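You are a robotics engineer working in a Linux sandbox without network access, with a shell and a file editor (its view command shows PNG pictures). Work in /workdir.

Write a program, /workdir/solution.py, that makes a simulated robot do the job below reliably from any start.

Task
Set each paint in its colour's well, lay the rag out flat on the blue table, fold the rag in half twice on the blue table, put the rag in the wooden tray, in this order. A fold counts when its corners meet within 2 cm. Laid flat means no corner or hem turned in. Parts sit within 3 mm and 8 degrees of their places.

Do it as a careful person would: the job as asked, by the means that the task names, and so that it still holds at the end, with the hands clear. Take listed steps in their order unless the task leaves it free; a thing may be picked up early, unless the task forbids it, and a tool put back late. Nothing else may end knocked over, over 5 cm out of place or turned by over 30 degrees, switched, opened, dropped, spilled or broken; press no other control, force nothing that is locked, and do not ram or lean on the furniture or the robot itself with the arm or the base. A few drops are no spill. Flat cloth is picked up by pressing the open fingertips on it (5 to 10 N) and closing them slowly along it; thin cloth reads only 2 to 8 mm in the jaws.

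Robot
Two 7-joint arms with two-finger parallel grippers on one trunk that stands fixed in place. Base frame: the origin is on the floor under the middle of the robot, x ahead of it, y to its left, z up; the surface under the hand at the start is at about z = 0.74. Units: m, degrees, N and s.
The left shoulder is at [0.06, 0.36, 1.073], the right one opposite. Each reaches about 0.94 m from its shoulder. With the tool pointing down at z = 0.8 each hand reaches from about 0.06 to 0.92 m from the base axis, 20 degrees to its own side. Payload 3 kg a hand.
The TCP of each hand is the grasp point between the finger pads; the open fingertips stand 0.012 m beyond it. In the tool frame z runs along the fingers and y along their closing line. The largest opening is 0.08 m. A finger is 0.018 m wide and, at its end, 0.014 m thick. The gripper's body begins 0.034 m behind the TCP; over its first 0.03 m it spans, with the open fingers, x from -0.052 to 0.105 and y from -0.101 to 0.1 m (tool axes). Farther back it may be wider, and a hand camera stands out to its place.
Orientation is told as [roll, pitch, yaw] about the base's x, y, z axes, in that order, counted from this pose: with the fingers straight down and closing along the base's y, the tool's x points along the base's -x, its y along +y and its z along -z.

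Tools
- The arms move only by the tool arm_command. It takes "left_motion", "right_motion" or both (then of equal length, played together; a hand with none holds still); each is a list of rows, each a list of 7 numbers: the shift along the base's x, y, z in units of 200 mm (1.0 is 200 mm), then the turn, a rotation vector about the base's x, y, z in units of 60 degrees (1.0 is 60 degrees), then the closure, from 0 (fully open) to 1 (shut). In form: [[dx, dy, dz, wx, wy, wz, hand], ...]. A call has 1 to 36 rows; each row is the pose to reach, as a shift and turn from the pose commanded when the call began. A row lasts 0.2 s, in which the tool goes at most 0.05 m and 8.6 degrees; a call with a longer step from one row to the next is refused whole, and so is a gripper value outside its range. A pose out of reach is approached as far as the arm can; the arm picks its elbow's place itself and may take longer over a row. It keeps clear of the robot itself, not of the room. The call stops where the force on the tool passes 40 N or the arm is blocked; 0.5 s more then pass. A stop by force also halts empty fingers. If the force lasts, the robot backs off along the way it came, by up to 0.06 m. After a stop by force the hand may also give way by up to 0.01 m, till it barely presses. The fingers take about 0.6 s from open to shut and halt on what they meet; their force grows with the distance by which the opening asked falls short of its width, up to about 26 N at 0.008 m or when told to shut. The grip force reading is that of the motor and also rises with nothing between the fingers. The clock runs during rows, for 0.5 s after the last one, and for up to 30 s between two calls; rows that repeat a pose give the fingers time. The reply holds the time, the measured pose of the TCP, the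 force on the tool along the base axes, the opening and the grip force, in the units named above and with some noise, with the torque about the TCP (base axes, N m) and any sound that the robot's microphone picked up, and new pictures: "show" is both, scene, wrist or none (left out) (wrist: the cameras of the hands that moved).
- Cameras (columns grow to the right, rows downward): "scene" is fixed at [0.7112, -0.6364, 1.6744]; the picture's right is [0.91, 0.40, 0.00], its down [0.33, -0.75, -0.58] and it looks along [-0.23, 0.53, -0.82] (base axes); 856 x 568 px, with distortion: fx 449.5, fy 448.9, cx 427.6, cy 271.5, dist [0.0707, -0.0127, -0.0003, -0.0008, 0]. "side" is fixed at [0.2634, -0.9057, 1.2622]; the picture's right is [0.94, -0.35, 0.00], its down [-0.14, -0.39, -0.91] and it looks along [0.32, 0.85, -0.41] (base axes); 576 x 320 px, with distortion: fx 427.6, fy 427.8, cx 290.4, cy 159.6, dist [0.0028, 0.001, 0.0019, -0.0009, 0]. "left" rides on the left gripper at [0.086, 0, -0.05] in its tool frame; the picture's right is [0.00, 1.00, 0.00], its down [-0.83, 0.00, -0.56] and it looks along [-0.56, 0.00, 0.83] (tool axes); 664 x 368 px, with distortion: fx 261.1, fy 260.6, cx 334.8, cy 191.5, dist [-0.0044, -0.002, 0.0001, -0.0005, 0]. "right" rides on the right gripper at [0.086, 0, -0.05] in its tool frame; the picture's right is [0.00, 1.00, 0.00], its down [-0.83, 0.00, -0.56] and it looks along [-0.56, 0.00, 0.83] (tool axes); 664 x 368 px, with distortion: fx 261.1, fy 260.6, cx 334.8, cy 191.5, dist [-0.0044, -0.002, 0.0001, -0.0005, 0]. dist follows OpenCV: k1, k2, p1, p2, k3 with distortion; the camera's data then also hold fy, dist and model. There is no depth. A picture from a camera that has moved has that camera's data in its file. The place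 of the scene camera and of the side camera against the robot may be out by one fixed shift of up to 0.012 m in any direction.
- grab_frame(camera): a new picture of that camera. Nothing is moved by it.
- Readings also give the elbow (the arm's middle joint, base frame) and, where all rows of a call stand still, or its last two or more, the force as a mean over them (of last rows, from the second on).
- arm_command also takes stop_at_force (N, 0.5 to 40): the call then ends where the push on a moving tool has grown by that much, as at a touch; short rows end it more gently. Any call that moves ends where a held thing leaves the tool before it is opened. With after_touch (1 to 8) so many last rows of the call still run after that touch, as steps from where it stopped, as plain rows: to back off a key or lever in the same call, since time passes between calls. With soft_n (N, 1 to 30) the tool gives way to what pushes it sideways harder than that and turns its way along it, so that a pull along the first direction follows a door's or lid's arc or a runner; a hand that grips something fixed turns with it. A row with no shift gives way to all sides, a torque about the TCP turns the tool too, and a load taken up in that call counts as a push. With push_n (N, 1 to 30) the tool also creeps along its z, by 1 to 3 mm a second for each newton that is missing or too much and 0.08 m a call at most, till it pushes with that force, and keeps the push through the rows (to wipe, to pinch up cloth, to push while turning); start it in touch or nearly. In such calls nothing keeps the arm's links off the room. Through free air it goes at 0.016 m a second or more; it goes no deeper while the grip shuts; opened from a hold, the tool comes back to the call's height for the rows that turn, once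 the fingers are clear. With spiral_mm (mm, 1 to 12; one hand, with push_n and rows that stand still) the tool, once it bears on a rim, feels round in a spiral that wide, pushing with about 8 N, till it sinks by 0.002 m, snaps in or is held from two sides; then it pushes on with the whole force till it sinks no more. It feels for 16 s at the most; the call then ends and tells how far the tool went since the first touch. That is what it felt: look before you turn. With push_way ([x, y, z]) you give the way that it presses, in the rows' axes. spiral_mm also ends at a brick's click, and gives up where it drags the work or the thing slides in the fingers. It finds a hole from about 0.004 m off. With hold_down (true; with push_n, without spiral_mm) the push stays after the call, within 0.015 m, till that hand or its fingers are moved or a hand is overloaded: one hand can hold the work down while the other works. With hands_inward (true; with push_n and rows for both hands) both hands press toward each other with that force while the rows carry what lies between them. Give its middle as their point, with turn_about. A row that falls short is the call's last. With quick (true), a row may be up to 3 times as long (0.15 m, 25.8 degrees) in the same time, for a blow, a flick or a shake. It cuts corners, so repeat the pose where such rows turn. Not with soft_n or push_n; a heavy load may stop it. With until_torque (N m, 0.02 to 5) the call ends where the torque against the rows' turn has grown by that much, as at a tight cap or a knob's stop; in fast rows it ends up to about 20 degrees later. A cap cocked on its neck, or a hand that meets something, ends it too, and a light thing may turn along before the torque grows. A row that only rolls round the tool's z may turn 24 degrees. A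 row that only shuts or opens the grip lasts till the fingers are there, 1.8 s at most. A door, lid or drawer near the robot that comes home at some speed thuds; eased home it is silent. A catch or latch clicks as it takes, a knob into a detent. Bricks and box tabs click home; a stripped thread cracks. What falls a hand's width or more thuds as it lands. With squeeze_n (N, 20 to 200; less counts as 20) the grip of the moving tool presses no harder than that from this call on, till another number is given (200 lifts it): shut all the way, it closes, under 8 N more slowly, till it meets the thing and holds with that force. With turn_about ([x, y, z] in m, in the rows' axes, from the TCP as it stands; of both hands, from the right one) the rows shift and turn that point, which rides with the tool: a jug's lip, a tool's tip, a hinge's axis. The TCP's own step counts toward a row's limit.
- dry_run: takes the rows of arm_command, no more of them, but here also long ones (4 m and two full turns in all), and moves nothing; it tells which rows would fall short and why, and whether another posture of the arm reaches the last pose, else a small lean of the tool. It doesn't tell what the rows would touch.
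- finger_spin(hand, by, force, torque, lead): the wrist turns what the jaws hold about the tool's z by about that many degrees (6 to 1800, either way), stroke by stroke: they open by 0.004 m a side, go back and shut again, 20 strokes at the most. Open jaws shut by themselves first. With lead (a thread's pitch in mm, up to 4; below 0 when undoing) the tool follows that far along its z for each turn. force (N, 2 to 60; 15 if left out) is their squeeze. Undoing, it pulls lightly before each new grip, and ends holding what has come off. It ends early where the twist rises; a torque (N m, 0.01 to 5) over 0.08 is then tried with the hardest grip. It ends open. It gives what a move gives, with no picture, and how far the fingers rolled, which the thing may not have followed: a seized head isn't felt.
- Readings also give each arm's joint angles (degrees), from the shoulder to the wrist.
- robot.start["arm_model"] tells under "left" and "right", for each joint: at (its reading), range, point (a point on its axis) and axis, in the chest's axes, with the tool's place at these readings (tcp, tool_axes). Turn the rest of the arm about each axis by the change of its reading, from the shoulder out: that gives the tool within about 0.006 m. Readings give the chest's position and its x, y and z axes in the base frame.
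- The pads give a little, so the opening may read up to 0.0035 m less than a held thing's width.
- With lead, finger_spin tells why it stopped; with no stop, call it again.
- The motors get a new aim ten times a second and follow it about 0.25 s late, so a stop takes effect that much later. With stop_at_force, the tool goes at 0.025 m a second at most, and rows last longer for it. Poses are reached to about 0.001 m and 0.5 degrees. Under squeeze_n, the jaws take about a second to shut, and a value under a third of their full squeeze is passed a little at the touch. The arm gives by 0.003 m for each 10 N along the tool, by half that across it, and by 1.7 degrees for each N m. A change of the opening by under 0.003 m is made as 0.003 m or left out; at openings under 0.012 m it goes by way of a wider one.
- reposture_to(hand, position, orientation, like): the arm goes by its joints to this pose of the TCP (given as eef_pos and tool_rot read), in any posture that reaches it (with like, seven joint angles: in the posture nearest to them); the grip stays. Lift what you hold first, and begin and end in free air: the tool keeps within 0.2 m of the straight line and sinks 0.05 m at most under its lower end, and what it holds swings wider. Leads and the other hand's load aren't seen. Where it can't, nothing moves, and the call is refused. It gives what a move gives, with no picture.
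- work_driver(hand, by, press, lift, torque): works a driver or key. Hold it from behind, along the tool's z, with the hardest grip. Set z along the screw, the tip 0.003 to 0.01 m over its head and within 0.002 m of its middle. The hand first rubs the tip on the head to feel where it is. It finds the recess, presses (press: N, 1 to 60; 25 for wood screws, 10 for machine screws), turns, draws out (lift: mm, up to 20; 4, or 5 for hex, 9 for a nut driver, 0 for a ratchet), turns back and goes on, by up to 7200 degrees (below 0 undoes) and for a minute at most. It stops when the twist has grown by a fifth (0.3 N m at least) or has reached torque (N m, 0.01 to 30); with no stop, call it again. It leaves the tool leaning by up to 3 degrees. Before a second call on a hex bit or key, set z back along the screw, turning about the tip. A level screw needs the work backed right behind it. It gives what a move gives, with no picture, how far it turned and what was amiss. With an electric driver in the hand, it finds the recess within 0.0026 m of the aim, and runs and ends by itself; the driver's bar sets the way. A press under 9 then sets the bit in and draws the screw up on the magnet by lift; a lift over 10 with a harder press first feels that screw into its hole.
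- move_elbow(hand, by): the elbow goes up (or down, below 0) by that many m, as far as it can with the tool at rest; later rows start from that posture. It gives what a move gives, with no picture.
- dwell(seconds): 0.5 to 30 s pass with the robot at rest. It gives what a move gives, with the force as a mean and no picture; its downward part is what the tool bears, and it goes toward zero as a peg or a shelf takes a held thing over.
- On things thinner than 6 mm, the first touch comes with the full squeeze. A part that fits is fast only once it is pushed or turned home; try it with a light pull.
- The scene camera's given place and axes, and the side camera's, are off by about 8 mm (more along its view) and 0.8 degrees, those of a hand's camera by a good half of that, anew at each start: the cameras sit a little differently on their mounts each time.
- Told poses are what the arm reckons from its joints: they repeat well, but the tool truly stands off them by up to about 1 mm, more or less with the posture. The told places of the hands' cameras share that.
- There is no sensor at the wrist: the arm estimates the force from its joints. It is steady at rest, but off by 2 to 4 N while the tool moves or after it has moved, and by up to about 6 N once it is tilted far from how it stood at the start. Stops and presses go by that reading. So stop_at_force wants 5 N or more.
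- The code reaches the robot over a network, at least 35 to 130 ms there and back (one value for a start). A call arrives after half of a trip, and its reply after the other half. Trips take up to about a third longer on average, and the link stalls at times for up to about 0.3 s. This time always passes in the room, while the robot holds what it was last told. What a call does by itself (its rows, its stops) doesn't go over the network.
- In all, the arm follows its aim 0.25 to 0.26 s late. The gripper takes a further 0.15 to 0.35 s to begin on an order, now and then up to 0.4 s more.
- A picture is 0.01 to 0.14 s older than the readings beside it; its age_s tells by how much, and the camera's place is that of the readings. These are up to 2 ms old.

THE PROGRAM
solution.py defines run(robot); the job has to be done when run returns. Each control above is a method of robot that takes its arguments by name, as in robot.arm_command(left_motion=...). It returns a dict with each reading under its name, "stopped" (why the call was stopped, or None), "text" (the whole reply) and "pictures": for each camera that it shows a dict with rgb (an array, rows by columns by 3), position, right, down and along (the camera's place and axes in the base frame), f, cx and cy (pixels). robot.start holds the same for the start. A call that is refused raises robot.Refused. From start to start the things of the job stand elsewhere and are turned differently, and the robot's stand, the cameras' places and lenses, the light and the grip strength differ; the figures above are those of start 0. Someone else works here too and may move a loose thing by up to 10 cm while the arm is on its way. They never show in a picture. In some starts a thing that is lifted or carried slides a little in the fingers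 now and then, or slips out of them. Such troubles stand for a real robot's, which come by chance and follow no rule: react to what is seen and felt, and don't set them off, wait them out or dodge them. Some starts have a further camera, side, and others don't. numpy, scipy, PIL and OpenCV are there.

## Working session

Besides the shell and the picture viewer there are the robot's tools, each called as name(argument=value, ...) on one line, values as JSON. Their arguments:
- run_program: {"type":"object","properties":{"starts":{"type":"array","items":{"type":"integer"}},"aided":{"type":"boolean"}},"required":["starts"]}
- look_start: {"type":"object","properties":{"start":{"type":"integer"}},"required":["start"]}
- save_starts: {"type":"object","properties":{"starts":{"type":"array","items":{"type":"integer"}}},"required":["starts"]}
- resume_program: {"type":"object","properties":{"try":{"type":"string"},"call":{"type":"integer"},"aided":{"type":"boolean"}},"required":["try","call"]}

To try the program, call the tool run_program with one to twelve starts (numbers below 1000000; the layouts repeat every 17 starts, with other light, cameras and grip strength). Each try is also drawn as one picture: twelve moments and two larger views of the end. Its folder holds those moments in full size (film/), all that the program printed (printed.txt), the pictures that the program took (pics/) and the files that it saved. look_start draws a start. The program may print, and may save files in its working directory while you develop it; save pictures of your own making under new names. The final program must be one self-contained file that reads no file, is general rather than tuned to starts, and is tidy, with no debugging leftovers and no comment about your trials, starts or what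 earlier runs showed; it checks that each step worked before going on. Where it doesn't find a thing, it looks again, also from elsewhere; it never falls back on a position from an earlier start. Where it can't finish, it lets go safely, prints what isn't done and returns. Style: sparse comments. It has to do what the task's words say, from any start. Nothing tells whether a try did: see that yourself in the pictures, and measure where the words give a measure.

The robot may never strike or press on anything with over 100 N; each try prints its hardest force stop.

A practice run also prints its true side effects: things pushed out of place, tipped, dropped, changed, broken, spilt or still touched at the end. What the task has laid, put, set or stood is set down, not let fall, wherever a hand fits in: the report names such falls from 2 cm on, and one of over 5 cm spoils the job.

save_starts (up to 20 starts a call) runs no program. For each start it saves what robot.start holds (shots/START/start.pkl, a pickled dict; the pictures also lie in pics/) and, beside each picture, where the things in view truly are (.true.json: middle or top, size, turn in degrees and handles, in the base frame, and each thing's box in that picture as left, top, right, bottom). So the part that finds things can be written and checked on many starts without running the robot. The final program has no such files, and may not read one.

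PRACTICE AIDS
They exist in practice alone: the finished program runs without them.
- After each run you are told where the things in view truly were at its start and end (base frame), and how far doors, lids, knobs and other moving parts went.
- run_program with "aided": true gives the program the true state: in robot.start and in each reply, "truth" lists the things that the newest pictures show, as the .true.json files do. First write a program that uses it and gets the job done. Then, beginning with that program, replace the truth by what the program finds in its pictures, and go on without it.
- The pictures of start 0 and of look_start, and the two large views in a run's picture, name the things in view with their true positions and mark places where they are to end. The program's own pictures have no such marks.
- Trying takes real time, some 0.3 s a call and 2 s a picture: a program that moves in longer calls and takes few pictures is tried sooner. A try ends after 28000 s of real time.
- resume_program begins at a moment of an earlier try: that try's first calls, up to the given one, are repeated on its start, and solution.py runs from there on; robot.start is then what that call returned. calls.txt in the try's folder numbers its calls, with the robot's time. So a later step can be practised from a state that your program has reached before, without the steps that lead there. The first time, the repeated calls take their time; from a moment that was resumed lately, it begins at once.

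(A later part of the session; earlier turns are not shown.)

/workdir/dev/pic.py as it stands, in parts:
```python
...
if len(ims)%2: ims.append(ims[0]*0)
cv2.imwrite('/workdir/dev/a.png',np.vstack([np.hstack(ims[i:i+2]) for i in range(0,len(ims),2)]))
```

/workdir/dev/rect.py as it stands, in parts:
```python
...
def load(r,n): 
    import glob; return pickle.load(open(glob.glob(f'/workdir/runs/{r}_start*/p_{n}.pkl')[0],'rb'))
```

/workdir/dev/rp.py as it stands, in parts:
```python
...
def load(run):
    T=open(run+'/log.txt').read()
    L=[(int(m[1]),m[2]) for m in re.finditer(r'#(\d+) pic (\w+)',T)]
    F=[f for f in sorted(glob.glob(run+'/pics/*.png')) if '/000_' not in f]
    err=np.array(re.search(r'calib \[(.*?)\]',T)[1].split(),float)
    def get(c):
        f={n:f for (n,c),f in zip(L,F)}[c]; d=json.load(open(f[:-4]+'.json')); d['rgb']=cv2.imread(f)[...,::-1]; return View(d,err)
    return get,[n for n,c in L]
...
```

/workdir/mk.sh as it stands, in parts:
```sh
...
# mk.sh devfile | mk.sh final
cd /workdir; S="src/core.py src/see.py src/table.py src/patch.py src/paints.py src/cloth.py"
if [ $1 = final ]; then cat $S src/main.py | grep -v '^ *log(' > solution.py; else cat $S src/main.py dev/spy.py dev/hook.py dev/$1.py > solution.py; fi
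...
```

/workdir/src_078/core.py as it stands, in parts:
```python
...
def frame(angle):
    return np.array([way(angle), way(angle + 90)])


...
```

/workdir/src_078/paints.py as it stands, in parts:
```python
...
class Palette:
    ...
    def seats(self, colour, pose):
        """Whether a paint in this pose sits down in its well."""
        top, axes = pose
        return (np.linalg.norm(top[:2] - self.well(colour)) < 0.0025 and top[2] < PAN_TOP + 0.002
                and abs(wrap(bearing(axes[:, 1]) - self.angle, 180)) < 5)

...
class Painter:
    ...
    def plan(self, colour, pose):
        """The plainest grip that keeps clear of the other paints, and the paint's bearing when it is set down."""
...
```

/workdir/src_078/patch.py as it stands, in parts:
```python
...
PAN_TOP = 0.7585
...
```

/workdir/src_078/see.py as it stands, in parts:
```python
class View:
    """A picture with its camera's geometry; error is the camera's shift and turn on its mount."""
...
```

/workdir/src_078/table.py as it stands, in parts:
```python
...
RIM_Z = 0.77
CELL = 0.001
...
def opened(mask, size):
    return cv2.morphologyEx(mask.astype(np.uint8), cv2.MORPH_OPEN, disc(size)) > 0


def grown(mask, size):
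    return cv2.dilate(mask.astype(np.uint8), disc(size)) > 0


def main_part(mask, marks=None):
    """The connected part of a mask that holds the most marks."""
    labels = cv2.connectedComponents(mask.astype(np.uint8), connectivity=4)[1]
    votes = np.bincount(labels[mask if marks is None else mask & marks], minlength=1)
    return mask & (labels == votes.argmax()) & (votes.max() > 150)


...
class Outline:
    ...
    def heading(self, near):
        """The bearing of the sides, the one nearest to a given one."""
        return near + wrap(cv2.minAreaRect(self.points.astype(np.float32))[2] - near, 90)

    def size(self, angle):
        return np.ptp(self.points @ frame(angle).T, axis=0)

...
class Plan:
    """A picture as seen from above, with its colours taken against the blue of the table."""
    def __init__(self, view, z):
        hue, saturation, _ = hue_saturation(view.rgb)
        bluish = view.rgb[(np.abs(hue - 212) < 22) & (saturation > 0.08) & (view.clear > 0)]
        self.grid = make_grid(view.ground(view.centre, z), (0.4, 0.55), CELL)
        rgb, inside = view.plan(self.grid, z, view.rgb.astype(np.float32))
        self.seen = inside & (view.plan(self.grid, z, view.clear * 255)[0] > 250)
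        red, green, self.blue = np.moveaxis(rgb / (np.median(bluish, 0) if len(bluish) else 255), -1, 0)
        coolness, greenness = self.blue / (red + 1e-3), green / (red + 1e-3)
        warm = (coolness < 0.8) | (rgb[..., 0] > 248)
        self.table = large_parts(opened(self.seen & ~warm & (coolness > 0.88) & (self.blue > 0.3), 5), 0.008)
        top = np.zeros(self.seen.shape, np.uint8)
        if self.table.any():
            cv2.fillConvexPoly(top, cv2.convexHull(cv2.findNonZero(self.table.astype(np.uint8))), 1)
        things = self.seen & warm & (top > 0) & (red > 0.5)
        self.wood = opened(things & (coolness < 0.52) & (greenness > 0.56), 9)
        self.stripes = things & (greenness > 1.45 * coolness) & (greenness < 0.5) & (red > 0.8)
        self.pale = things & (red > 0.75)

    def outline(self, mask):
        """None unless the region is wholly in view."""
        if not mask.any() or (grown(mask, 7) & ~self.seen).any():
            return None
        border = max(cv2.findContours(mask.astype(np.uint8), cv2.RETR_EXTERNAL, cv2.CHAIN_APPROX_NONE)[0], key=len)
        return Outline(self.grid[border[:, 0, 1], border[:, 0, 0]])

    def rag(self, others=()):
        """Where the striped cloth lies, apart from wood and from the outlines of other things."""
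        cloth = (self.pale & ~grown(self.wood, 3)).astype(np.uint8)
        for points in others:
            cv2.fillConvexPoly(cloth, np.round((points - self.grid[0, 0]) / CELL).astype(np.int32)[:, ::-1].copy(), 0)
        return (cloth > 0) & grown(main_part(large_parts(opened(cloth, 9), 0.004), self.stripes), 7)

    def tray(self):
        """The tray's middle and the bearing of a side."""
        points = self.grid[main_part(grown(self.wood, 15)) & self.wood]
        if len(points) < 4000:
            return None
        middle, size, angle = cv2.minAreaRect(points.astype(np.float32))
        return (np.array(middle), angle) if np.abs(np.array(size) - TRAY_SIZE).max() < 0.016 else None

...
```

```bash
cd /workdir; sed -n 1,300p src/cloth.py
```

```text
RIM_GRIP = (0.116, 0.766)
TRAY_SPOTS = np.array([[0.58, -0.1], [0.58, -0.4], [0.75, -0.2], [0.45, -0.2], [0.58, 0.1]])
RAG_SPOTS = np.array([[0.58, 0.1], [0.72, 0.15], [0.45, 0.1], [0.58, -0.15], [0.58, 0.35]])
LEANING_REACH = 0.845
GRIP_SPOT = np.array([0.008, 0.756])
CRAMPED_EDGE = 0.28
CORNER_OVERHANG = 0.031
LEFT_INSETS = (0.035, 0.06, 0.045)
SCOOP_POSTURE = [30, 15, 15, 130, -140, 25, 70]
SCOOP_SWINGS = (42, 38, 34, 30, 27, 24, 22, 20, 19, 18, 17, 15)


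def closing(side, angle=0.0, pitch=0.0, swing=0.0):
    """Axes that close along a bearing, with the camera on its 'left' or 'right' side."""
    return tipped(facing(angle - 90 * SIDE[side], pitch), angle, swing)


def by_tip(tip, axes, opening=None):
    return tip - FINGERTIP * axes[:, 2], axes, opening


def upright_reach(hand, spot):
    return stretch(hand, at(spot, 0.75), closing(hand)) < FULL_STRETCH - 0.004


def nearer_hand(spot):
    return 'left' if spot[1] > 0 else 'right'


def beyond_reach(spot):
    """How far a spot lies past what either hand can touch when it leans."""
    return max(np.linalg.norm(spot - SHOULDER[nearer_hand(spot)][:2]) - LEANING_REACH, 0)


class Tray:
    """The wooden tray, slid by its rim with the right hand; angle is the bearing of that rim."""

    def __init__(self, rig):
        self.rig = rig
        self.middle = TRAY_SPOTS[0]
        self.angle = -90.0
        self.home = None
        self.find()

    def find(self):
        self.rig.stand_aside('left')
        for spot in [self.middle, *TRAY_SPOTS]:
            for _ in range(2):
                view = self.rig.look('right', spot, 0.4, 0)
                found = Plan(view, RIM_Z).tray()
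                if not found:
                    break
                self.middle = found[0]
                self.angle += wrap(found[1] - self.angle, 90)
                if np.linalg.norm(self.middle - spot) < 0.08:
                    return view
                spot = self.middle
        raise Trouble("the wooden tray wasn't found")

    def hand_pose(self, middle, angle, rise=0.0):
        return at(middle + RIM_GRIP[0] * way(angle), RIM_GRIP[1] + rise), facing(angle + 90), None

    def slide(self, goal, angle):
        rig = self.rig
        for _ in range(5):
            self.find()
            self.home = self.home or (self.middle, self.angle)
            if np.linalg.norm(self.middle - goal) < 0.02 and abs(self.angle - angle) < 8:
                return
            rig.travel('right', *self.hand_pose(self.middle, self.angle, 0.034)[:2], 0.04)
            if rig.move(right=self.hand_pose(self.middle, self.angle), stop_at_force=8):
                rig.grip(['right'], 0, rest=2, squeeze_n=60)
                if rig.gap('right') > 0.001:
                    rig.move(right=self.hand_pose(goal, angle, 0.001), step=0.025, rest=1)
                    self.middle, self.angle = goal, angle
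            rig.grip(['right'], 0.035, rest=1)
            rig.shift(['right'], [0, 0, 0.08])
        raise Trouble("the wooden tray couldn't be slid")


class Folder:
    """Lays the rag flat, folds it twice and puts it in the tray.

    Hems are slid over the table's near edge, where the fingers can take all layers by their faces.
    """

    def __init__(self, rig):
        self.rig = rig
        self.palette = self.tray = self.rag = self.edge = self.end = self.lane = self.overhang = None

    def make_room(self):
        """Finds the table's near edge and a lane to work in, and slides the tray to the table's right end."""
        rig = self.rig
        self.tray = Tray(rig)
        self.end = end = self.table_limit('right', 1, [(self.tray.middle[0], y) for y in (-0.42, -0.65, -0.2)], 0.4)
        rig.stand_aside('right')
        self.lane = max(min(np.clip(0, end + 0.48, end + 0.58), self.palette.border()[:, 1].min() - 0.2), end + 0.46)
        self.edge = self.table_limit('left', 0, [(x, self.lane) for x in (0.42, 0.28, 0.6)], 0.4)
        self.edge = self.table_limit('left', 0, [(self.edge + d, self.lane) for d in (0, 0.04)], 0.2)
        log('N table', I(self.edge), 'lane', I(self.lane), 'end', I(end))
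        # Close to the robot's body the fingers come in steeply, and a drooping hem would buckle on them.
        self.overhang = 0.018 if self.edge < CRAMPED_EDGE else 0.023
        x = self.edge + 0.42 if self.edge < CRAMPED_EDGE else max(self.edge + 0.21, 0.5)
        self.tray.slide(np.array([x, end + 0.14]), -90.0)

    def table_limit(self, hand, axis, spots, height):
        for spot in spots:
            limit = Plan(self.rig.look(hand, np.array(spot), height, 0), TABLE_Z).table_limit(axis)
            if limit is not None and abs(limit - spot[axis]) < 0.7 * height:
                return limit
        raise Trouble("the table's edge wasn't found")

    def look(self, spot=None, height=0.46):
        """The outline of the part of the rag that lies on the table."""
        for spot in [self.rag.middle if spot is None else spot, *RAG_SPOTS]:
            for _ in range(3):
                hand = 'left' if spot[1] > self.lane - 0.25 else 'right'
                self.rig.stand_aside(OTHER[hand])
                plan = Plan(self.rig.look(hand, spot, height, 0), RAG_Z)
                mask = plan.rag([self.palette.border()])
                if not mask.any():
                    break
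                self.rag = plan.outline(mask)
                if self.rag:
                    return self.rag
                spot, height = plan.grid[mask].mean(0) + [0.02, 0], min(height + 0.06, 0.56)
        raise Trouble("the rag wasn't found")

    def touch(self, hand, point, axes):
        """Lowers the fingertips until they feel the table."""
        for _ in range(3):
            self.rig.move(**{hand: (point - [0, 0, 0.008], axes, None)}, stop_at_force=6)
            if self.rig.place(hand)[2] < point[2] + 0.009 + 0.02 * np.linalg.norm(axes[:2, 2]):
                return
        raise Trouble('the fingertips met something above the table')

    def stand(self, left, right, opening, push, angle=0.0):
        """Sets the fingertips of both hands on the cloth."""
        rig, poses = self.rig, {}
        if left[1] - right[1] < 0.17:
            raise Trouble('the rag is too bunched up for two hands')
        for hand, spot in zip(HANDS, (left, right)):
            # Near the body an upright hand would be in line with its forearm, where the wrist jerks.
            axes = closing(hand, angle, 0, np.interp(spot[0], (0.35, 0.45), (-14, 0)))
            out = 0.006 * unit(spot - SHOULDER[hand][:2])
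            poses[hand] = by_tip(at(spot, 0.741), within_reach(hand, at(spot + out, 0.745), axes))[:2]
            if rig.place(hand)[2] < 0.84:
                rig.move(**{hand: (at(rig.place(hand), 0.86), None, None)})
        rig.move(**{h: (at(p[:2] + 0.03 * SIDE[h] * way(angle + 90), 0.86), a, opening) for h, (p, a) in poses.items()})
        for hand in HANDS:
            rig.raise_elbow(hand)
        rig.move(**{h: [(at(p, z), a, opening) for z in (0.81, 0.775)] for h, (p, a) in poses.items()}, rest=1)
        for hand in HANDS:
            self.touch(hand, *poses[hand])
        rig.shift(HANDS, [1e-5, 0, 0], rest=1, push_n=push, push_way=DOWN)

    def drag(self, starts, ends):
        """Slides two spots of the cloth along the table under shut fingertips."""
        rig = self.rig
        self.stand(*starts, 0.0, 4)
        goals = {h: (rig.place(h) + at(b - a, 0), None, None) for h, a, b in zip(HANDS, starts, ends)}
        rig.move(**goals, step=0.015, count=4, rest=2, push_n=4, push_way=DOWN)
        rig.shift(HANDS, [0, 0, 0.06], step=0.02)

    def push(self, start, end, axes, opening, turn=0.0, hand='right', spread=0.0):
        """Slides, turns or spreads the cloth under the fingertips of one hand."""
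        rig = self.rig
        rig.stand_aside(OTHER[hand])
        point = by_tip(at(start, 0.741), axes)[0]
        rig.travel(hand, at(point, 0.785), axes, opening)
        self.touch(hand, point, axes)
        turned = Rotation.from_euler('z', turn, degrees=True).as_matrix() @ axes
        goal = rig.place(hand) + at(end - start, -0.0005)
        rig.move(**{hand: (goal, turned, opening + spread)}, step=0.012, count=3, rest=1, push_n=4, push_way=DOWN)
        rig.shift([hand], [0, 0, 0.06], step=0.02)

    def pull(self, start, end):
        """Draws one spot of the cloth along with the nearer hand."""
        def farther(hand):
            return max((p - SHOULDER[hand][:2] for p in (start, end)), key=np.linalg.norm)
        hand = min(HANDS, key=lambda h: np.linalg.norm(farther(h)))
        out = farther(hand)
        spot = SHOULDER[hand][:2] + out + 0.012 * unit(out)
        self.push(start, end, within_reach(hand, at(spot, 0.745), facing(bearing(out) - 60 * SIDE[hand])), 0.0, 0, hand)

    def draw_on_table(self):
        """Draws the rag off the near edge and into the lane."""
        rag = self.look(self.rag.middle if self.rag else RAG_SPOTS[0])
        for _ in range(3):
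            shift = np.array([0.08 * (rag.points[:, 0].min() < self.edge + 0.004), max(self.lane - 0.05 - rag.middle[1], 0)])
            if shift.max() < 0.07:
                return
            self.pull(rag.middle, rag.middle + shift)
            rag = self.look(rag.middle + shift)

    def draw_near(self):
        """Brings the far corners within reach of the upright hands."""
        for _ in range(6):
            for hand, toward, inset in (('right', -110, (-0.03, 0.02)), ('left', 180, (-0.07, -0.025))):
                corner = self.rag.corner(45 * SIDE[hand])
                grip = corner - [0.018, 0.012 * SIDE[hand]]
                far = next((d for d in np.arange(0, 0.25, 0.005) if upright_reach(hand, grip + d * way(toward))), 0.25)
                if far:
                    spot = min(np.linspace(corner + inset, self.rag.middle, 10), key=beyond_reach)
                    shift = (far + 0.015) * way(toward)
                    self.pull(spot, spot + np.maximum(shift, [self.edge + 0.07 - self.rag.middle[0], -1]))
                    self.look()
                    break
            else:
                return
        raise Trouble("the rag couldn't be brought within reach")

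    def let_go(self):
        """Opens the hands and lifts them clear."""
        self.rig.grip(HANDS, 0.044, count=2, rest=1)
        self.rig.shift(HANDS, [0, 0, 0.07], step=0.02)

    def carry_hem(self, stations, **options):
        """Moves both hands through (middle, bearing, width, height)."""
        return self.rig.move(**{h: [(at(middle + SIDE[h] * width / 2 * way(angle + 90), z), closing(h, angle), None)
                                    for middle, angle, width, z in stations] for h in HANDS}, **options)

    def shake_out(self):
        """Hangs the rag up by its far corners and lays it down from the near hem on."""
        rig = self.rig
        left, right = self.rag.corner(45), self.rag.corner(-45)
        angle = bearing(left - right) - 90
        left, right = left + [-0.018, -0.012] @ frame(angle), right + [-0.018, 0.012] @ frame(angle)
        self.stand(left, right, 0.044, 7, angle)
        rig.shift(HANDS, [1e-5, 0, 0], 0.013, count=6, push_n=7)
        rig.grip(HANDS, 0, rest=2, push_n=7, squeeze_n=26)
        if rig.holds(HANDS):
            hem = np.array([max(np.clip(self.edge + 0.08, 0.4, 0.535), self.edge + 0.035), self.lane])
            width = RAG_SIZE - 0.026
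            start = np.r_[(left + right) / 2, angle, np.linalg.norm(left - right)]
            stations = []
            for share, back, z in ((0, 0.005, 0.79), (0.1, 0.05, 0.92), (0.4, 0.06, 1.052), (1, 0, 1.072)):
                now = start + share * (np.r_[hem - [0.03, 0], 0, width] - start)
                stations.append((now[:2] - back * way(now[2]), now[2], now[3], z))
            self.carry_hem(stations, step=0.03, rest=3)
            self.carry_hem([(hem + [x, 0], 0, width, z) for x, z in (
                (-0.02, 1.052), (0.06, 0.952), (0.2, 0.83), (0.26, 0.78), (0.295, 0.759))], step=0.025, rest=1)
            self.rag.middle = hem + [RAG_SIZE / 2, 0]
        self.let_go()

    def spread(self):
        """Tows a side hem to its place in the lane, which opens the pleats, then draws the corners to theirs."""
        x = np.clip(0.5, self.edge + 0.025, self.edge + 0.07)
        middle = np.array([x + RAG_SIZE / 2, self.lane])
        for side in (-1, 1):
            across = self.rag.points[np.abs(self.rag.points[:, 0] - self.rag.middle[0]) < 0.004]
            spot, goal = extreme(across, 90 * side) - [0, 0.025 * side], middle + [0, 0.135 * side]
            if side * (goal[1] - spot[1]) > 0.04:
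                self.pull(spot, goal)
                self.look(middle + [0.02, 0])
        for corners, outward in (([0, 1], [[-1, 1], [-1, -1]]), ([3, 2], [[1, 1], [1, -1]])):
            spots = self.rag.corners()[corners] - 0.02 * np.array(outward)
            self.drag(spots, middle + (RAG_SIZE / 2 - 0.02) * np.array(outward))
            self.look(middle)

    def drag_hem(self, x, inset):
        """Draws the near hem straight and square to a line."""
        near = self.rag.corners()[:2]
        half = min(np.linalg.norm(near[0] - near[1]) + 0.008, RAG_SIZE - 0.001) / 2
        insets = np.array([[inset, -0.018], [inset, 0.018]])
        y = self.rag.corners()[:, 1].mean()
        self.drag(near + insets, [[x, y + half], [x, y - half]] + insets)
        self.rag.middle = np.array([x + RAG_SIZE / 2, y])

    def smooth(self, corners, diagonal):
        """Draws two opposite corners apart."""
        ends = self.rag.corners()[corners]
        apart = np.outer([1, -1], unit(ends[0] - ends[1]))
        gain = np.clip(diagonal - np.linalg.norm(ends[0] - ends[1]), 0.004, 0.04)
        self.drag(ends - 0.02 * apart, ends + (gain / 2 - 0.02) * apart)

    def flaw(self):
        """A spot just inside a turned-in corner or a tuck in a hem, and the bearing out from it."""
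        for out in self.rag.heading(0) + np.array([45, -45, 135, -135]):
            width, spot = self.rag.tip(out)
            if width > 0.021:
                return spot - (0.018 + width / 2) * way(out), out
        depth, spot, angle = self.rag.dent()
        out = self.rag.heading(angle) + 90 * np.sign((spot - self.rag.middle) @ way(angle + 90))
        return (spot - 0.025 * way(out), out) if depth > 0.0035 else None

    def iron(self):
        """Sweeps flaws out with one fingertip while the other, a little lower, pins the cloth."""
        for _ in range(3):
            flaw = self.flaw()
            log('N flaw', flaw)
            if not flaw:
                return
            start, out = flaw
            end, hand = start + 0.031 * way(out), nearer_hand(start)
            axes = within_reach(hand, at(end + 0.01 * unit(end), 0.745), tipped(closing(hand, wrap(out, 180)), out, 2))
            self.push(start, end, axes, 0.0, 0, hand, 0.056)
            self.look()
```

```bash
cd /workdir; sed -n 300,560p src/cloth.py; cat dev/rp.py
```

```text
            self.look()

    def lies_flat(self, slack):
        """Whether the outline is a full square, with no corner or hem missing."""
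        corners = self.rag.corners()
        sides = np.roll(corners, -1, 0) - corners
        lengths = np.linalg.norm(sides, axis=1)
        inside = [(self.rag.points - c) @ way(bearing(side) + 90) for c, side in zip(corners, sides)]
        return (np.abs(lengths - RAG_SIZE).max() < slack and np.min(inside, 0).max() < slack
                and self.rag.area > RAG_SIZE * (RAG_SIZE - slack))

    def lay_flat(self, folded):
        """Spreads the rag on the table; where layers lie on each other, it is hung up first."""
        self.draw_on_table()
        for attempt in range(5):
            if attempt == 3 or ((folded or attempt) and not self.lies_flat(0.04)):
                self.draw_near()
                self.shake_out()
                self.draw_on_table()
            self.spread()
            if self.lies_flat(0.04):
                self.drag_hem(max(self.rag.corners()[:2, 0].mean() - 0.05, self.edge + 0.018), 0.03)
                for corners, diagonal in (([3, 1], 0.456), ([0, 2], 0.448)):
                    self.look()
                    self.smooth(corners, diagonal)
                self.look()
                self.iron()
                if self.lies_flat(0.014):
                    return
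        raise Trouble("the rag doesn't lie flat")

    def in_reach(self, poses):
        motion = {h + '_motion': self.rig.motion(h, [p[h] for p in poses]) for h in poses[0]}
        return 'short' not in self.rig.robot.dry_run(**motion)['text']

    def follow(self, poses, **options):
        return self.rig.move(**{h: [p[h] for p in poses] for h in poses[0]}, **options)

    def scoop(self, spots, overhangs, thickness, least_gap, pitch=0.0, angle=0.0):
        """Takes the overhanging cloth by its faces, at spots on the table's edge; angle points into the table."""
        rig = self.rig

        def pose(hand, x, z, opening, swing, apart=0.0):
            """Places the lower fingertip; x counts from the table's edge and z from its top."""
            x, z = (x, z) + opening / 2 * way(swing)
            return by_tip(at(spots[hand] + [x, SIDE[hand] * apart] @ frame(angle), TABLE_Z + z),
                          closing('left' if angle else hand, angle, pitch, swing), opening)

        def stroke(hand, low):
            depth, high = min(0.032, 0.078 * np.sin(np.radians(low)) - thickness), min(45, low + 12)
            outside, last = -overhangs[hand] - 0.012, max(0.001, 0.019 - overhangs[hand])
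            under = min(-0.008, (depth - 0.008) * np.tan(np.radians(low)) - overhangs[hand])
            top = 0.009 + 0.0004 * (45 - high)
            return [pose(hand, *station) for station in (
                (outside, 0.04, 0.078, low), (outside, -depth, 0.078, low), (under, -depth, 0.078, low),
                (under, -0.004, 0.078, 0.7 * low + 0.3 * high), (0.7 * under + 0.3 * last, 0.006, 0.078, 0.3 * low + 0.7 * high),
                (last, top, 0.078, high), (last, top, 0.02, high))]
        inside = 0.05 if angle else 0.57 - self.edge
        ready = {h: pose(h, inside, 0.14, 0.066, 45, 0.05) for h in spots}
        for hand in HANDS:
            rig.stand_aside(hand)
        self.follow([{h: pose(h, inside, 0.16, 0.066, 0, 0.05) for h in spots}])
        if not all(rig.reposture(h, *ready[h][:2], ORDINARY_POSTURE if angle else SCOOP_POSTURE) for h in spots):
            rig.clear_away()
            return False
        # The nearer the edge is to the robot's body, the less the fingers can swing and the shallower they reach.
        for low in SCOOP_SWINGS:
            path = [dict(zip(spots, step)) for step in zip(*(stroke(h, low) for h in spots))]
            if self.in_reach([{h: (p - [0, 0, 0.003], a, o) for h, (p, a, o) in step.items()} for step in path]):
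                break
        else:
            raise Trouble("the hands can't get under the table's edge")
        log('N low', low, I(list(overhangs.values())))
        if (self.follow(path[:1]) and self.follow(path[1:3], step=0.018, rest=1)
                and self.follow(path[3:6], count=2) and self.follow(path[6:], count=11, rest=1)):
            rig.grip(spots, 0, rest=1, squeeze_n=26)
            if min(rig.gap(hand) for hand in spots) > least_gap:
                return True
            self.follow(path[:2:-1], count=4)
        self.follow([path[1], path[0], ready], step=0.02)
        rig.clear_away()
        return False

    def far_corner(self, hand, view, near):
        """Where a close view shows the far corner on a hand's side."""
        plan = Plan(view, RAG_Z)
        points = plan.grid[opened(plan.pale, 5) & (np.abs(plan.grid - near).max(-1) < 0.03)]
        return extreme(points, 45 * SIDE[hand]) if len(points) > 200 else near

    def align_cameras(self):
        """Makes the right camera agree with the left one on the far right corner."""
        rig, corner = self.rig, self.rag.corner(-45)
        rig.stand_aside('left')
        view = rig.look('right', corner - [0.06, 0], 0.14, 90, 10)
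        off = corner - self.far_corner('right', view, corner)
        log('N align', I(off))
        if np.linalg.norm(off) < 0.015:
            rig.camera_error['right'][:3] += view.axes.T @ at(off, 0)

    def turn_over(self, overhangs, allowance, pitch, swing):
        """Lays the held hem on the far one; each hand with an overhang watches the far corner on its side."""
        rig = self.rig
        near = {h: self.rag.corner(135 * SIDE[h]) for h in overhangs}
        far = {h: self.rag.corner(45 * SIDE[h]) for h in overhangs}
        tips = {h: rig.place(h) + FINGERTIP * rig.axes(h)[:, 2] for h in HANDS}
        grips = {h: tip[1] for h, tip in tips.items()}
        # A grip that ended higher or farther out has less of the hem in the jaws.
        held = {h: overhangs[h] + (tips[h][::2] - [self.edge, 0] - GRIP_SPOT) @ [1, -1] for h in overhangs}
        # A far hem that is out of reach is towed nearer by the held one.
        tow = np.clip(far['right'][0] - max(0.69, self.edge + 0.205), 0, 0.12)
        far = {h: corner - [0.8 * tow, 0] for h, corner in far.items()}

        def carry(xs, y, stations, step=0.02):
            poses = [{h: by_tip([xs.get(h, xs['right']) + x, grips[h] + y, TABLE_Z + z], closing(h, 0, pitch, lean))
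                      for h in HANDS} for x, z, lean in stations]
            return self.follow(poses, step=step, rest=1) and rig.holds(HANDS)

        def target():
            return {h: far[h][0] - held[h] + allowance[0] for h in far}, allowance[1] + np.mean([far[h][1] - near[h][1] for h in far])
        if (carry({'right': self.edge}, 0, ((0.012 - 0.4 * tow, 0.052, 40), (0.06 - tow, 0.105, 22)))
                and carry(*target(), ((-0.176, 0.115, 10), (-0.116, 0.12, 0), (-0.061, 0.088, -18), (-0.034, 0.06, -swing)))):
            far = {h: self.far_corner(h, rig.view(h), corner) for h, corner in far.items()}
            log('N far', [I(c - [self.edge, 0]) for c in far.values()], I(list(overhangs.values())))
            self.rag.middle = far['right'] + [-0.08, (grips['left'] - grips['right']) / 2 + 0.02]
            if carry(*target(), ((-0.01, 0.036, -swing),), 0.012):
                rig.grip(HANDS, 0.04, count=2, rest=1)
                rig.shift(HANDS, [0.018, 0, 0.005], step=0.01)
                rig.shift(HANDS, [0, 0, 0.07], step=0.02)
                return True
        carry({'right': self.edge}, 0, ((0.06, 0.105, 22), (0.005, 0.025, 30)))
        rig.clear_away()
        return False

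    def measures(self, width, length):
        """Whether the outline has the size of the folded rag; the folds' bulges add to it."""
        excess = np.sort(self.rag.size(self.rag.heading(0))) - [width, length]
        return excess.min() > -0.02 and excess.max() < 0.028

    def overhangs(self, lengths):
        """How far each side of the cloth hangs over the near edge, told from its far corner."""
        return self.edge - (self.rag.corners()[[3, 2], 0] - lengths)

    def first_fold(self, left_inset):
        lengths = np.subtract(*self.rag.corners()[[[3, 2], [0, 1]], 0])
        self.drag_hem(self.edge - self.overhang, 0.05)
        for _ in range(3):
            corners, overhangs = self.look().corners(), self.overhangs(lengths)
            if np.abs(overhangs - self.overhang).max() < 0.35 * self.overhang:
                break
            spots = corners[:2] + [[0.05, -0.018], [0.05, 0.018]]
            self.drag(spots, spots + np.outer(np.clip(overhangs - self.overhang, -0.03, 0.03), [1, 0]))
        else:
            return False
        self.align_cameras()
        spots = {'left': (self.edge, corners[0, 1] - left_inset), 'right': (self.edge, corners[1, 1] + 0.013)}
        overhangs = dict(zip(HANDS, overhangs))
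        if not (self.scoop(spots, overhangs, 0.005, 0.001) and self.turn_over(overhangs, (0.001, 0.0005), 0, 30)):
            return False
        self.look()
        return self.measures(RAG_SIZE / 2, RAG_SIZE)

    def second_fold(self):
        """Turns the strip end on, with its hems to the right, and folds it like the whole rag."""
        angle, middle = self.rag.heading(90), np.array([max(self.edge + 0.19, 0.5), self.lane])
        self.push(self.rag.middle, middle, facing(angle - 90), OPEN, -angle)
        for least_gap in (0.0022, 0.0022, 0.001):
            angle = self.look(middle).heading(0)
            if not self.measures(RAG_SIZE / 2, RAG_SIZE):
                break
            corners = self.rag.corners(angle)
            lengths, end = np.linalg.norm(corners[[3, 2]] - corners[:2], axis=1), corners[:2].mean(0)
            self.push(end + 0.06 * way(angle), np.array([self.edge - self.overhang + 0.06, self.lane]), facing(angle), OPEN, -angle)
            y = self.look([self.edge + 0.14, self.lane]).corner(-135)[1]
            left, right = self.overhangs(lengths)
            spots = {'left': (self.edge, y + 0.135), 'right': (self.edge, y + 0.015)}
            if (abs(right - self.overhang) < 0.012
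                    and self.scoop(spots, {'left': 0.7 * left + 0.3 * right, 'right': right}, 0.006, least_gap, -12)
                    and self.turn_over({'right': right}, (0, -0.005), -12, 24)):
                self.look(height=0.32)
                return self.measures(RAG_SIZE / 2, RAG_SIZE / 2)
            spot = self.look().middle + [0.07, 0]
            self.push(spot, spot + [0.045, 0], facing(0), OPEN)
        return False

    def pick_brink(self):
        """A spot on the table's edge where the fingers can reach deep, and the bearing from it into the table."""
        if self.edge >= CRAMPED_EDGE:
            return np.array([self.edge, self.lane - 0.05]), 0.0
        self.rig.stand_aside('left')
        x = self.edge + 0.14
        return np.array([x, self.table_limit('right', 1, [(x, self.end + d) for d in (0, 0.04)], 0.2)]), 90.0

    def take_square(self, brink, inward):
        """Turns the loose corners to a spot on the table's edge and takes them there."""
        angle, middle = self.rag.heading(90) + 45, brink + 0.15 * way(inward)
        for _ in range(3):
            self.push(self.rag.middle, middle, facing(angle), 0.07, inward - angle)
            angle = self.look(middle, 0.32).heading(inward + 45) - 45
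            if not self.measures(RAG_SIZE / 2, RAG_SIZE / 2):
                break
            spot = self.rag.corner(angle + 180) + 0.072 * way(angle)
            self.push(spot, brink + (0.072 - CORNER_OVERHANG) * way(inward), facing(angle), 0.06, inward - angle)
            self.tray.find()
            inside, along = frame(inward) @ (self.look(brink + 0.08 * way(inward), 0.32).points - brink).T
            along = along[inside < 0.004]
            if len(along) and self.scoop({'right': brink + (along.min() + along.max()) / 2 * way(inward + 90)},
                                         {'right': CORNER_OVERHANG - 0.004}, 0.009, 0.001, 0, inward):
                return True
            angle = self.look().heading(inward + 45) - 45
        return False

    def lay_in_tray(self, inward):
        """Hangs the folded rag from its corner and lays it along the tray's diagonal."""
        rig, angle, side = self.rig, 135 + self.tray.angle, 'left' if inward else 'right'
        grip = rig.place('right')[:2]

        def carry(poses, step, rest=1):
            return rig.move(right=poses, step=step, rest=rest) and rig.holds(['right'])

        def over_tray(*stations):
            return [(at(self.tray.middle + x * way(angle), z), closing(side, angle, 0, lean), None) for x, z, lean in stations]
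        lift = [(at(grip + x * way(inward), z), closing(side, inward, 0, lean), None)
                for x, z, lean in ((0.005, 0.815, 45), (0.04, 0.915, 22), (0.12, 1.025, 0))]
        if carry(lift, 0.02) and carry(over_tray((0.11, 1.005, 0)), 0.025, 2):
            rig.raise_elbow('right')
            carry(over_tray((0.11, 0.957, 5), (0.04, 0.921, 20), (-0.03, 0.855, 27), (-0.08, 0.792, 27)), 0.015)
            rig.grip(['right'], 0.04, count=2, rest=1)
            rig.shift(['right'], at(-0.018 * way(angle), 0.006), step=0.01)
            rig.shift(['right'], [0, 0, 0.08], step=0.02)
            return True
        rig.clear_away()
        return False

    def in_tray(self):
        plan = Plan(self.tray.find(), 0.748)
        self.rag = plan.outline(plan.rag())
        return bool(self.rag and self.measures(RAG_SIZE / 2, RAG_SIZE / 2)
                    and np.abs((self.rag.points - self.tray.middle) @ frame(self.tray.angle).T).max() < TRAY_SIZE / 2)

    def fold_and_stow(self, palette, done):
        """Begins again from the flat rag when a fold fails; done lists the steps that hold."""
        self.palette = palette
        self.make_room()
        for attempt, left_inset in enumerate(LEFT_INSETS):
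            del done[1:]
            self.lay_flat(folded=attempt > 0)
            done.append(STEPS[1])
            if self.first_fold(left_inset) and self.second_fold():
                done.append(STEPS[2])
                brink, inward = self.pick_brink()
                if self.take_square(brink, inward) and self.lay_in_tray(inward):
                    break
        else:
            raise Trouble("the rag didn't come through the folds and the carrying")
        if not self.in_tray():
            raise Trouble("the rag doesn't lie folded inside the tray")
        done.append(STEPS[3])
import sys,glob,re,cv2,json,numpy as np
src=''.join(open(f'/workdir/src/{n}.py').read() for n in 'core see table patch paints'.split()); log=print; exec(src)
np.set_printoptions(precision=4, suppress=True, linewidth=200)
def load(run):
    T=open(run+'/log.txt').read()
    L=[(int(m[1]),m[2]) for m in re.finditer(r'#(\d+) pic (\w+)',T)]
    F=[f for f in sorted(glob.glob(run+'/pics/*.png')) if '/000_' not in f]
    err=np.array(re.search(r'calib \[(.*?)\]',T)[1].split(),float)
    def get(c):
        f={n:f for (n,c),f in zip(L,F)}[c]; d=json.load(open(f[:-4]+'.json')); d['rgb']=cv2.imread(f)[...,::-1]; return View(d,err)
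    return get,[n for n,c in L]
if __name__=='__main__':
    get,_=load(sys.argv[1])
    for c in map(int,sys.argv[2:]):
        print(c)
        for k,p in find_patches(get(c),0.05).items(): print('  ',k,p.middle,round(p.angle),round(p.length,4),round(p.width,4),round(p.fullness,3))
```

View /workdir/runs/078_start293/pics/371_right.png

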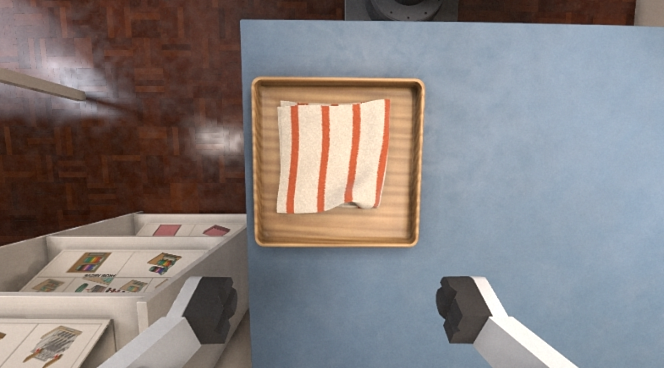

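```bash
cd /workdir; cat > dev/intray.py <<'E'
import sys,glob,re,cv2,json,numpy as np
src=''.join(open(f'/workdir/src/{n}.py').read() for n in 'core see table patch paints cloth'.split()); log=print; exec(src)
np.set_printoptions(precision=3, suppress=True, linewidth=200)
def last(run):
    f=sorted(glob.glob(run+'/pics/*_right.png'))[-1]
    d=json.load(open(f[:-4]+'.json')); d['rgb']=cv2.imread(f)[...,::-1].copy(); return View(d),f
if __name__=='__main__':
    tiles=[]
    for run in sorted(sum((glob.glob(f'/workdir/runs/{r}_start*') for r in sys.argv[1:]),[])):
        v,f=last(run); t=Plan(v,RIM_Z).tray()
        if not t: print(run,'no tray'); continue
        p=Plan(v,0.748); m=p.rag(); o=p.outline(m)
        rgb=v.plan(p.grid,0.748)[0]
        c=np.round((t[0]-p.grid[0,0])/CELL).astype(int); sl=np.s_[max(c[0]-170,0):c[0]+170,max(c[1]-170,0):c[1]+170]
        im=rgb.copy(); im[m&grown(~m,3)]=(0,255,0); im[p.wood&grown(~p.wood,3)]=(255,0,255)
        im=cv2.resize(im[sl],(300,300)); cv2.putText(im,run[-12:],(3,12),0,0.45,(255,255,0),1)
        tiles.append(im)
        print(run[-12:], o and np.sort(o.size(o.heading(0))), o and np.abs((o.points-t[0])@frame(t[1]).T).max().round(3))
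    while len(tiles)%6: tiles.append(np.zeros_like(tiles[0]))
    cv2.imwrite('/workdir/dev/a.png',np.vstack([np.hstack(tiles[i:i+6]) for i in range(0,len(tiles),6)])[...,::-1])
E
python dev/intray.py 072 073 078
```

```text
s/072_start1 [0.176 0.194] 0.107
/072_start16 [0.188 0.196] 0.109
/072_start18 [0.169 0.169] 0.097
/072_start19 [0.162 0.164] 0.087
s/072_start2 [0.164 0.17 ] 0.085
/072_start23 [0.169 0.176] 0.093
/072_start25 [0.176 0.193] 0.106
/072_start33 [0.192 0.196] 0.106
/072_start40 [0.184 0.194] 0.108
/072_start57 [0.166 0.175] 0.098
/072_start74 [0.163 0.165] 0.099
s/072_start8 [0.163 0.168] 0.097
073_start243 [0.164 0.171] 0.093
073_start245 [0.171 0.196] 0.108
073_start247 [0.166 0.171] 0.102
073_start248 [0.166 0.169] 0.092
073_start249 [0.173 0.181] 0.105
073_start250 None None
073_start251 [0.174 0.196] 0.108
073_start252 [0.175 0.194] 0.104
073_start253 [0.167 0.174] 0.097
073_start255 [0.173 0.184] 0.109
073_start258 None None
073_start259 [0.165 0.172] 0.097
078_start292 [0.164 0.171] 0.095
078_start293 [0.177 0.178] 0.103
078_start294 [0.162 0.178] 0.101
078_start296 [0.167 0.168] 0.094
078_start297 [0.161 0.17 ] 0.104
078_start298 [0.185 0.194] 0.112
078_start299 [0.163 0.165] 0.094
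078_start300 [0.166 0.172] 0.091
078_start307 [0.164 0.169] 0.092
078_start308 [0.162 0.167] 0.087
078_start465 [0.168 0.172] 0.096
078_start482 [0.165 0.177] 0.105
```

View /workdir/dev/a.png

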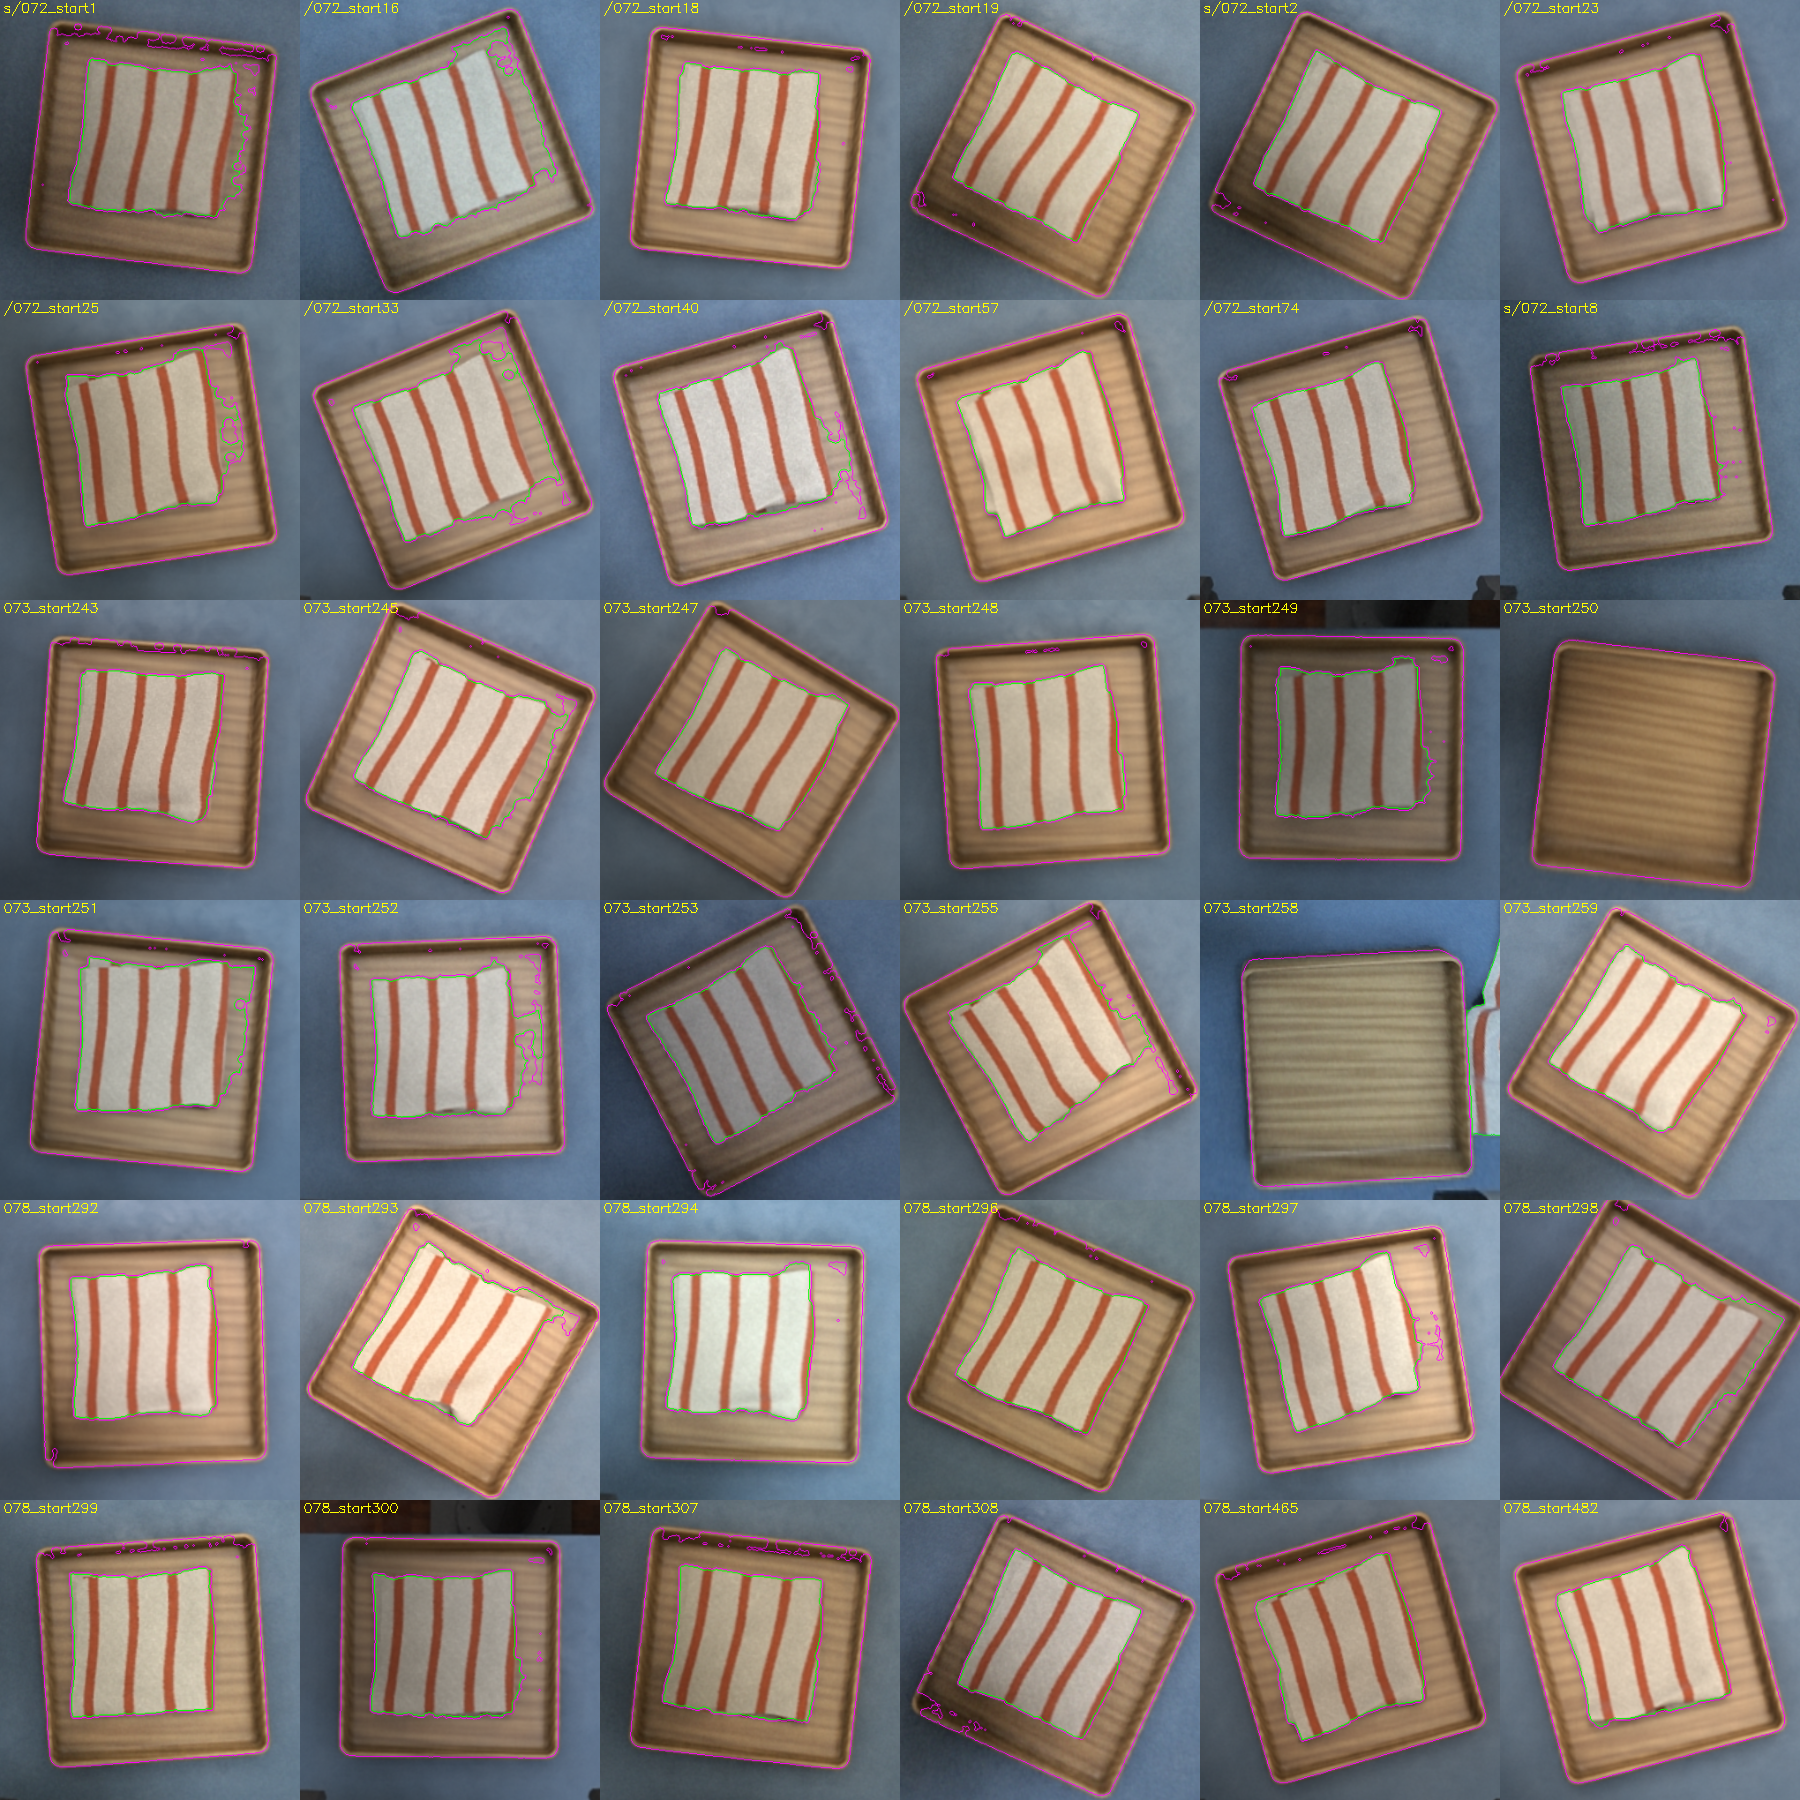

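```bash
cd /workdir; python - <<'E'
import re
p='src/table.py'; s=open(p).read()
s=s.replace("""        self.pale = things & (red > 0.75)
""","""        self.pale = things & (red > 0.75)
        self.coolness = coolness
""")
s=s.replace('''    def tray(self):
        """The tray's middle''','''    def rag_on_wood(self):
        """Where the wood glares, only the cloth's own white tells them apart."""
        mask = self.rag()
        if not mask.any():
            return mask
        white = self.coolness > 0.91 * np.percentile(self.coolness[mask], 70)
        return main_part(opened(mask & ~opened(~white & ~self.stripes, 7), 9))

    def tray(self):
        """The tray's middle''')
open(p,'w').write(s)
p='src/cloth.py'; s=open(p).read()
s=s.replace("self.rag = plan.outline(plan.rag())\n","self.rag = plan.outline(plan.rag_on_wood())\n")
open(p,'w').write(s)
p='src/paints.py'; s=open(p).read()
s=s.replace("top[2] < PAN_TOP + 0.002\n","top[2] < PAN_TOP + 0.0027\n")
open(p,'w').write(s)
E
sed -i 's/m=p.rag();/m=p.rag_on_wood();/' dev/intray.py; python dev/intray.py 072 073 078
```

```text
s/072_start1 [0.171 0.175] 0.1
/072_start16 [0.166 0.172] 0.093
/072_start18 [0.163 0.166] 0.094
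/072_start19 [0.161 0.163] 0.087
s/072_start2 [0.164 0.168] 0.084
/072_start23 [0.168 0.175] 0.093
/072_start25 [0.163 0.176] 0.102
/072_start33 [0.164 0.166] 0.088
/072_start40 [0.165 0.176] 0.101
/072_start57 [0.166 0.173] 0.097
/072_start74 [0.162 0.165] 0.099
s/072_start8 [0.16  0.165] 0.094
073_start243 [0.162 0.169] 0.093
073_start245 [0.166 0.173] 0.091
073_start247 [0.164 0.169] 0.1
073_start248 [0.164 0.169] 0.091
073_start249 [0.163 0.174] 0.099
073_start250 None None
073_start251 [0.166 0.173] 0.107
073_start252 [0.159 0.168] 0.09
073_start253 [0.166 0.168] 0.097
073_start255 [0.164 0.172] 0.104
073_start258 None None
073_start259 [0.164 0.165] 0.094
078_start292 [0.162 0.17 ] 0.093
078_start293 [0.166 0.166] 0.096
078_start294 [0.16  0.169] 0.093
078_start296 [0.166 0.168] 0.093
078_start297 [0.157 0.167] 0.101
078_start298 [0.171 0.173] 0.095
078_start299 [0.162 0.166] 0.094
078_start300 [0.162 0.162] 0.09
078_start307 [0.163 0.168] 0.092
078_start308 [0.162 0.165] 0.087
078_start465 [0.167 0.171] 0.095
078_start482 [0.165 0.175] 0.104
```

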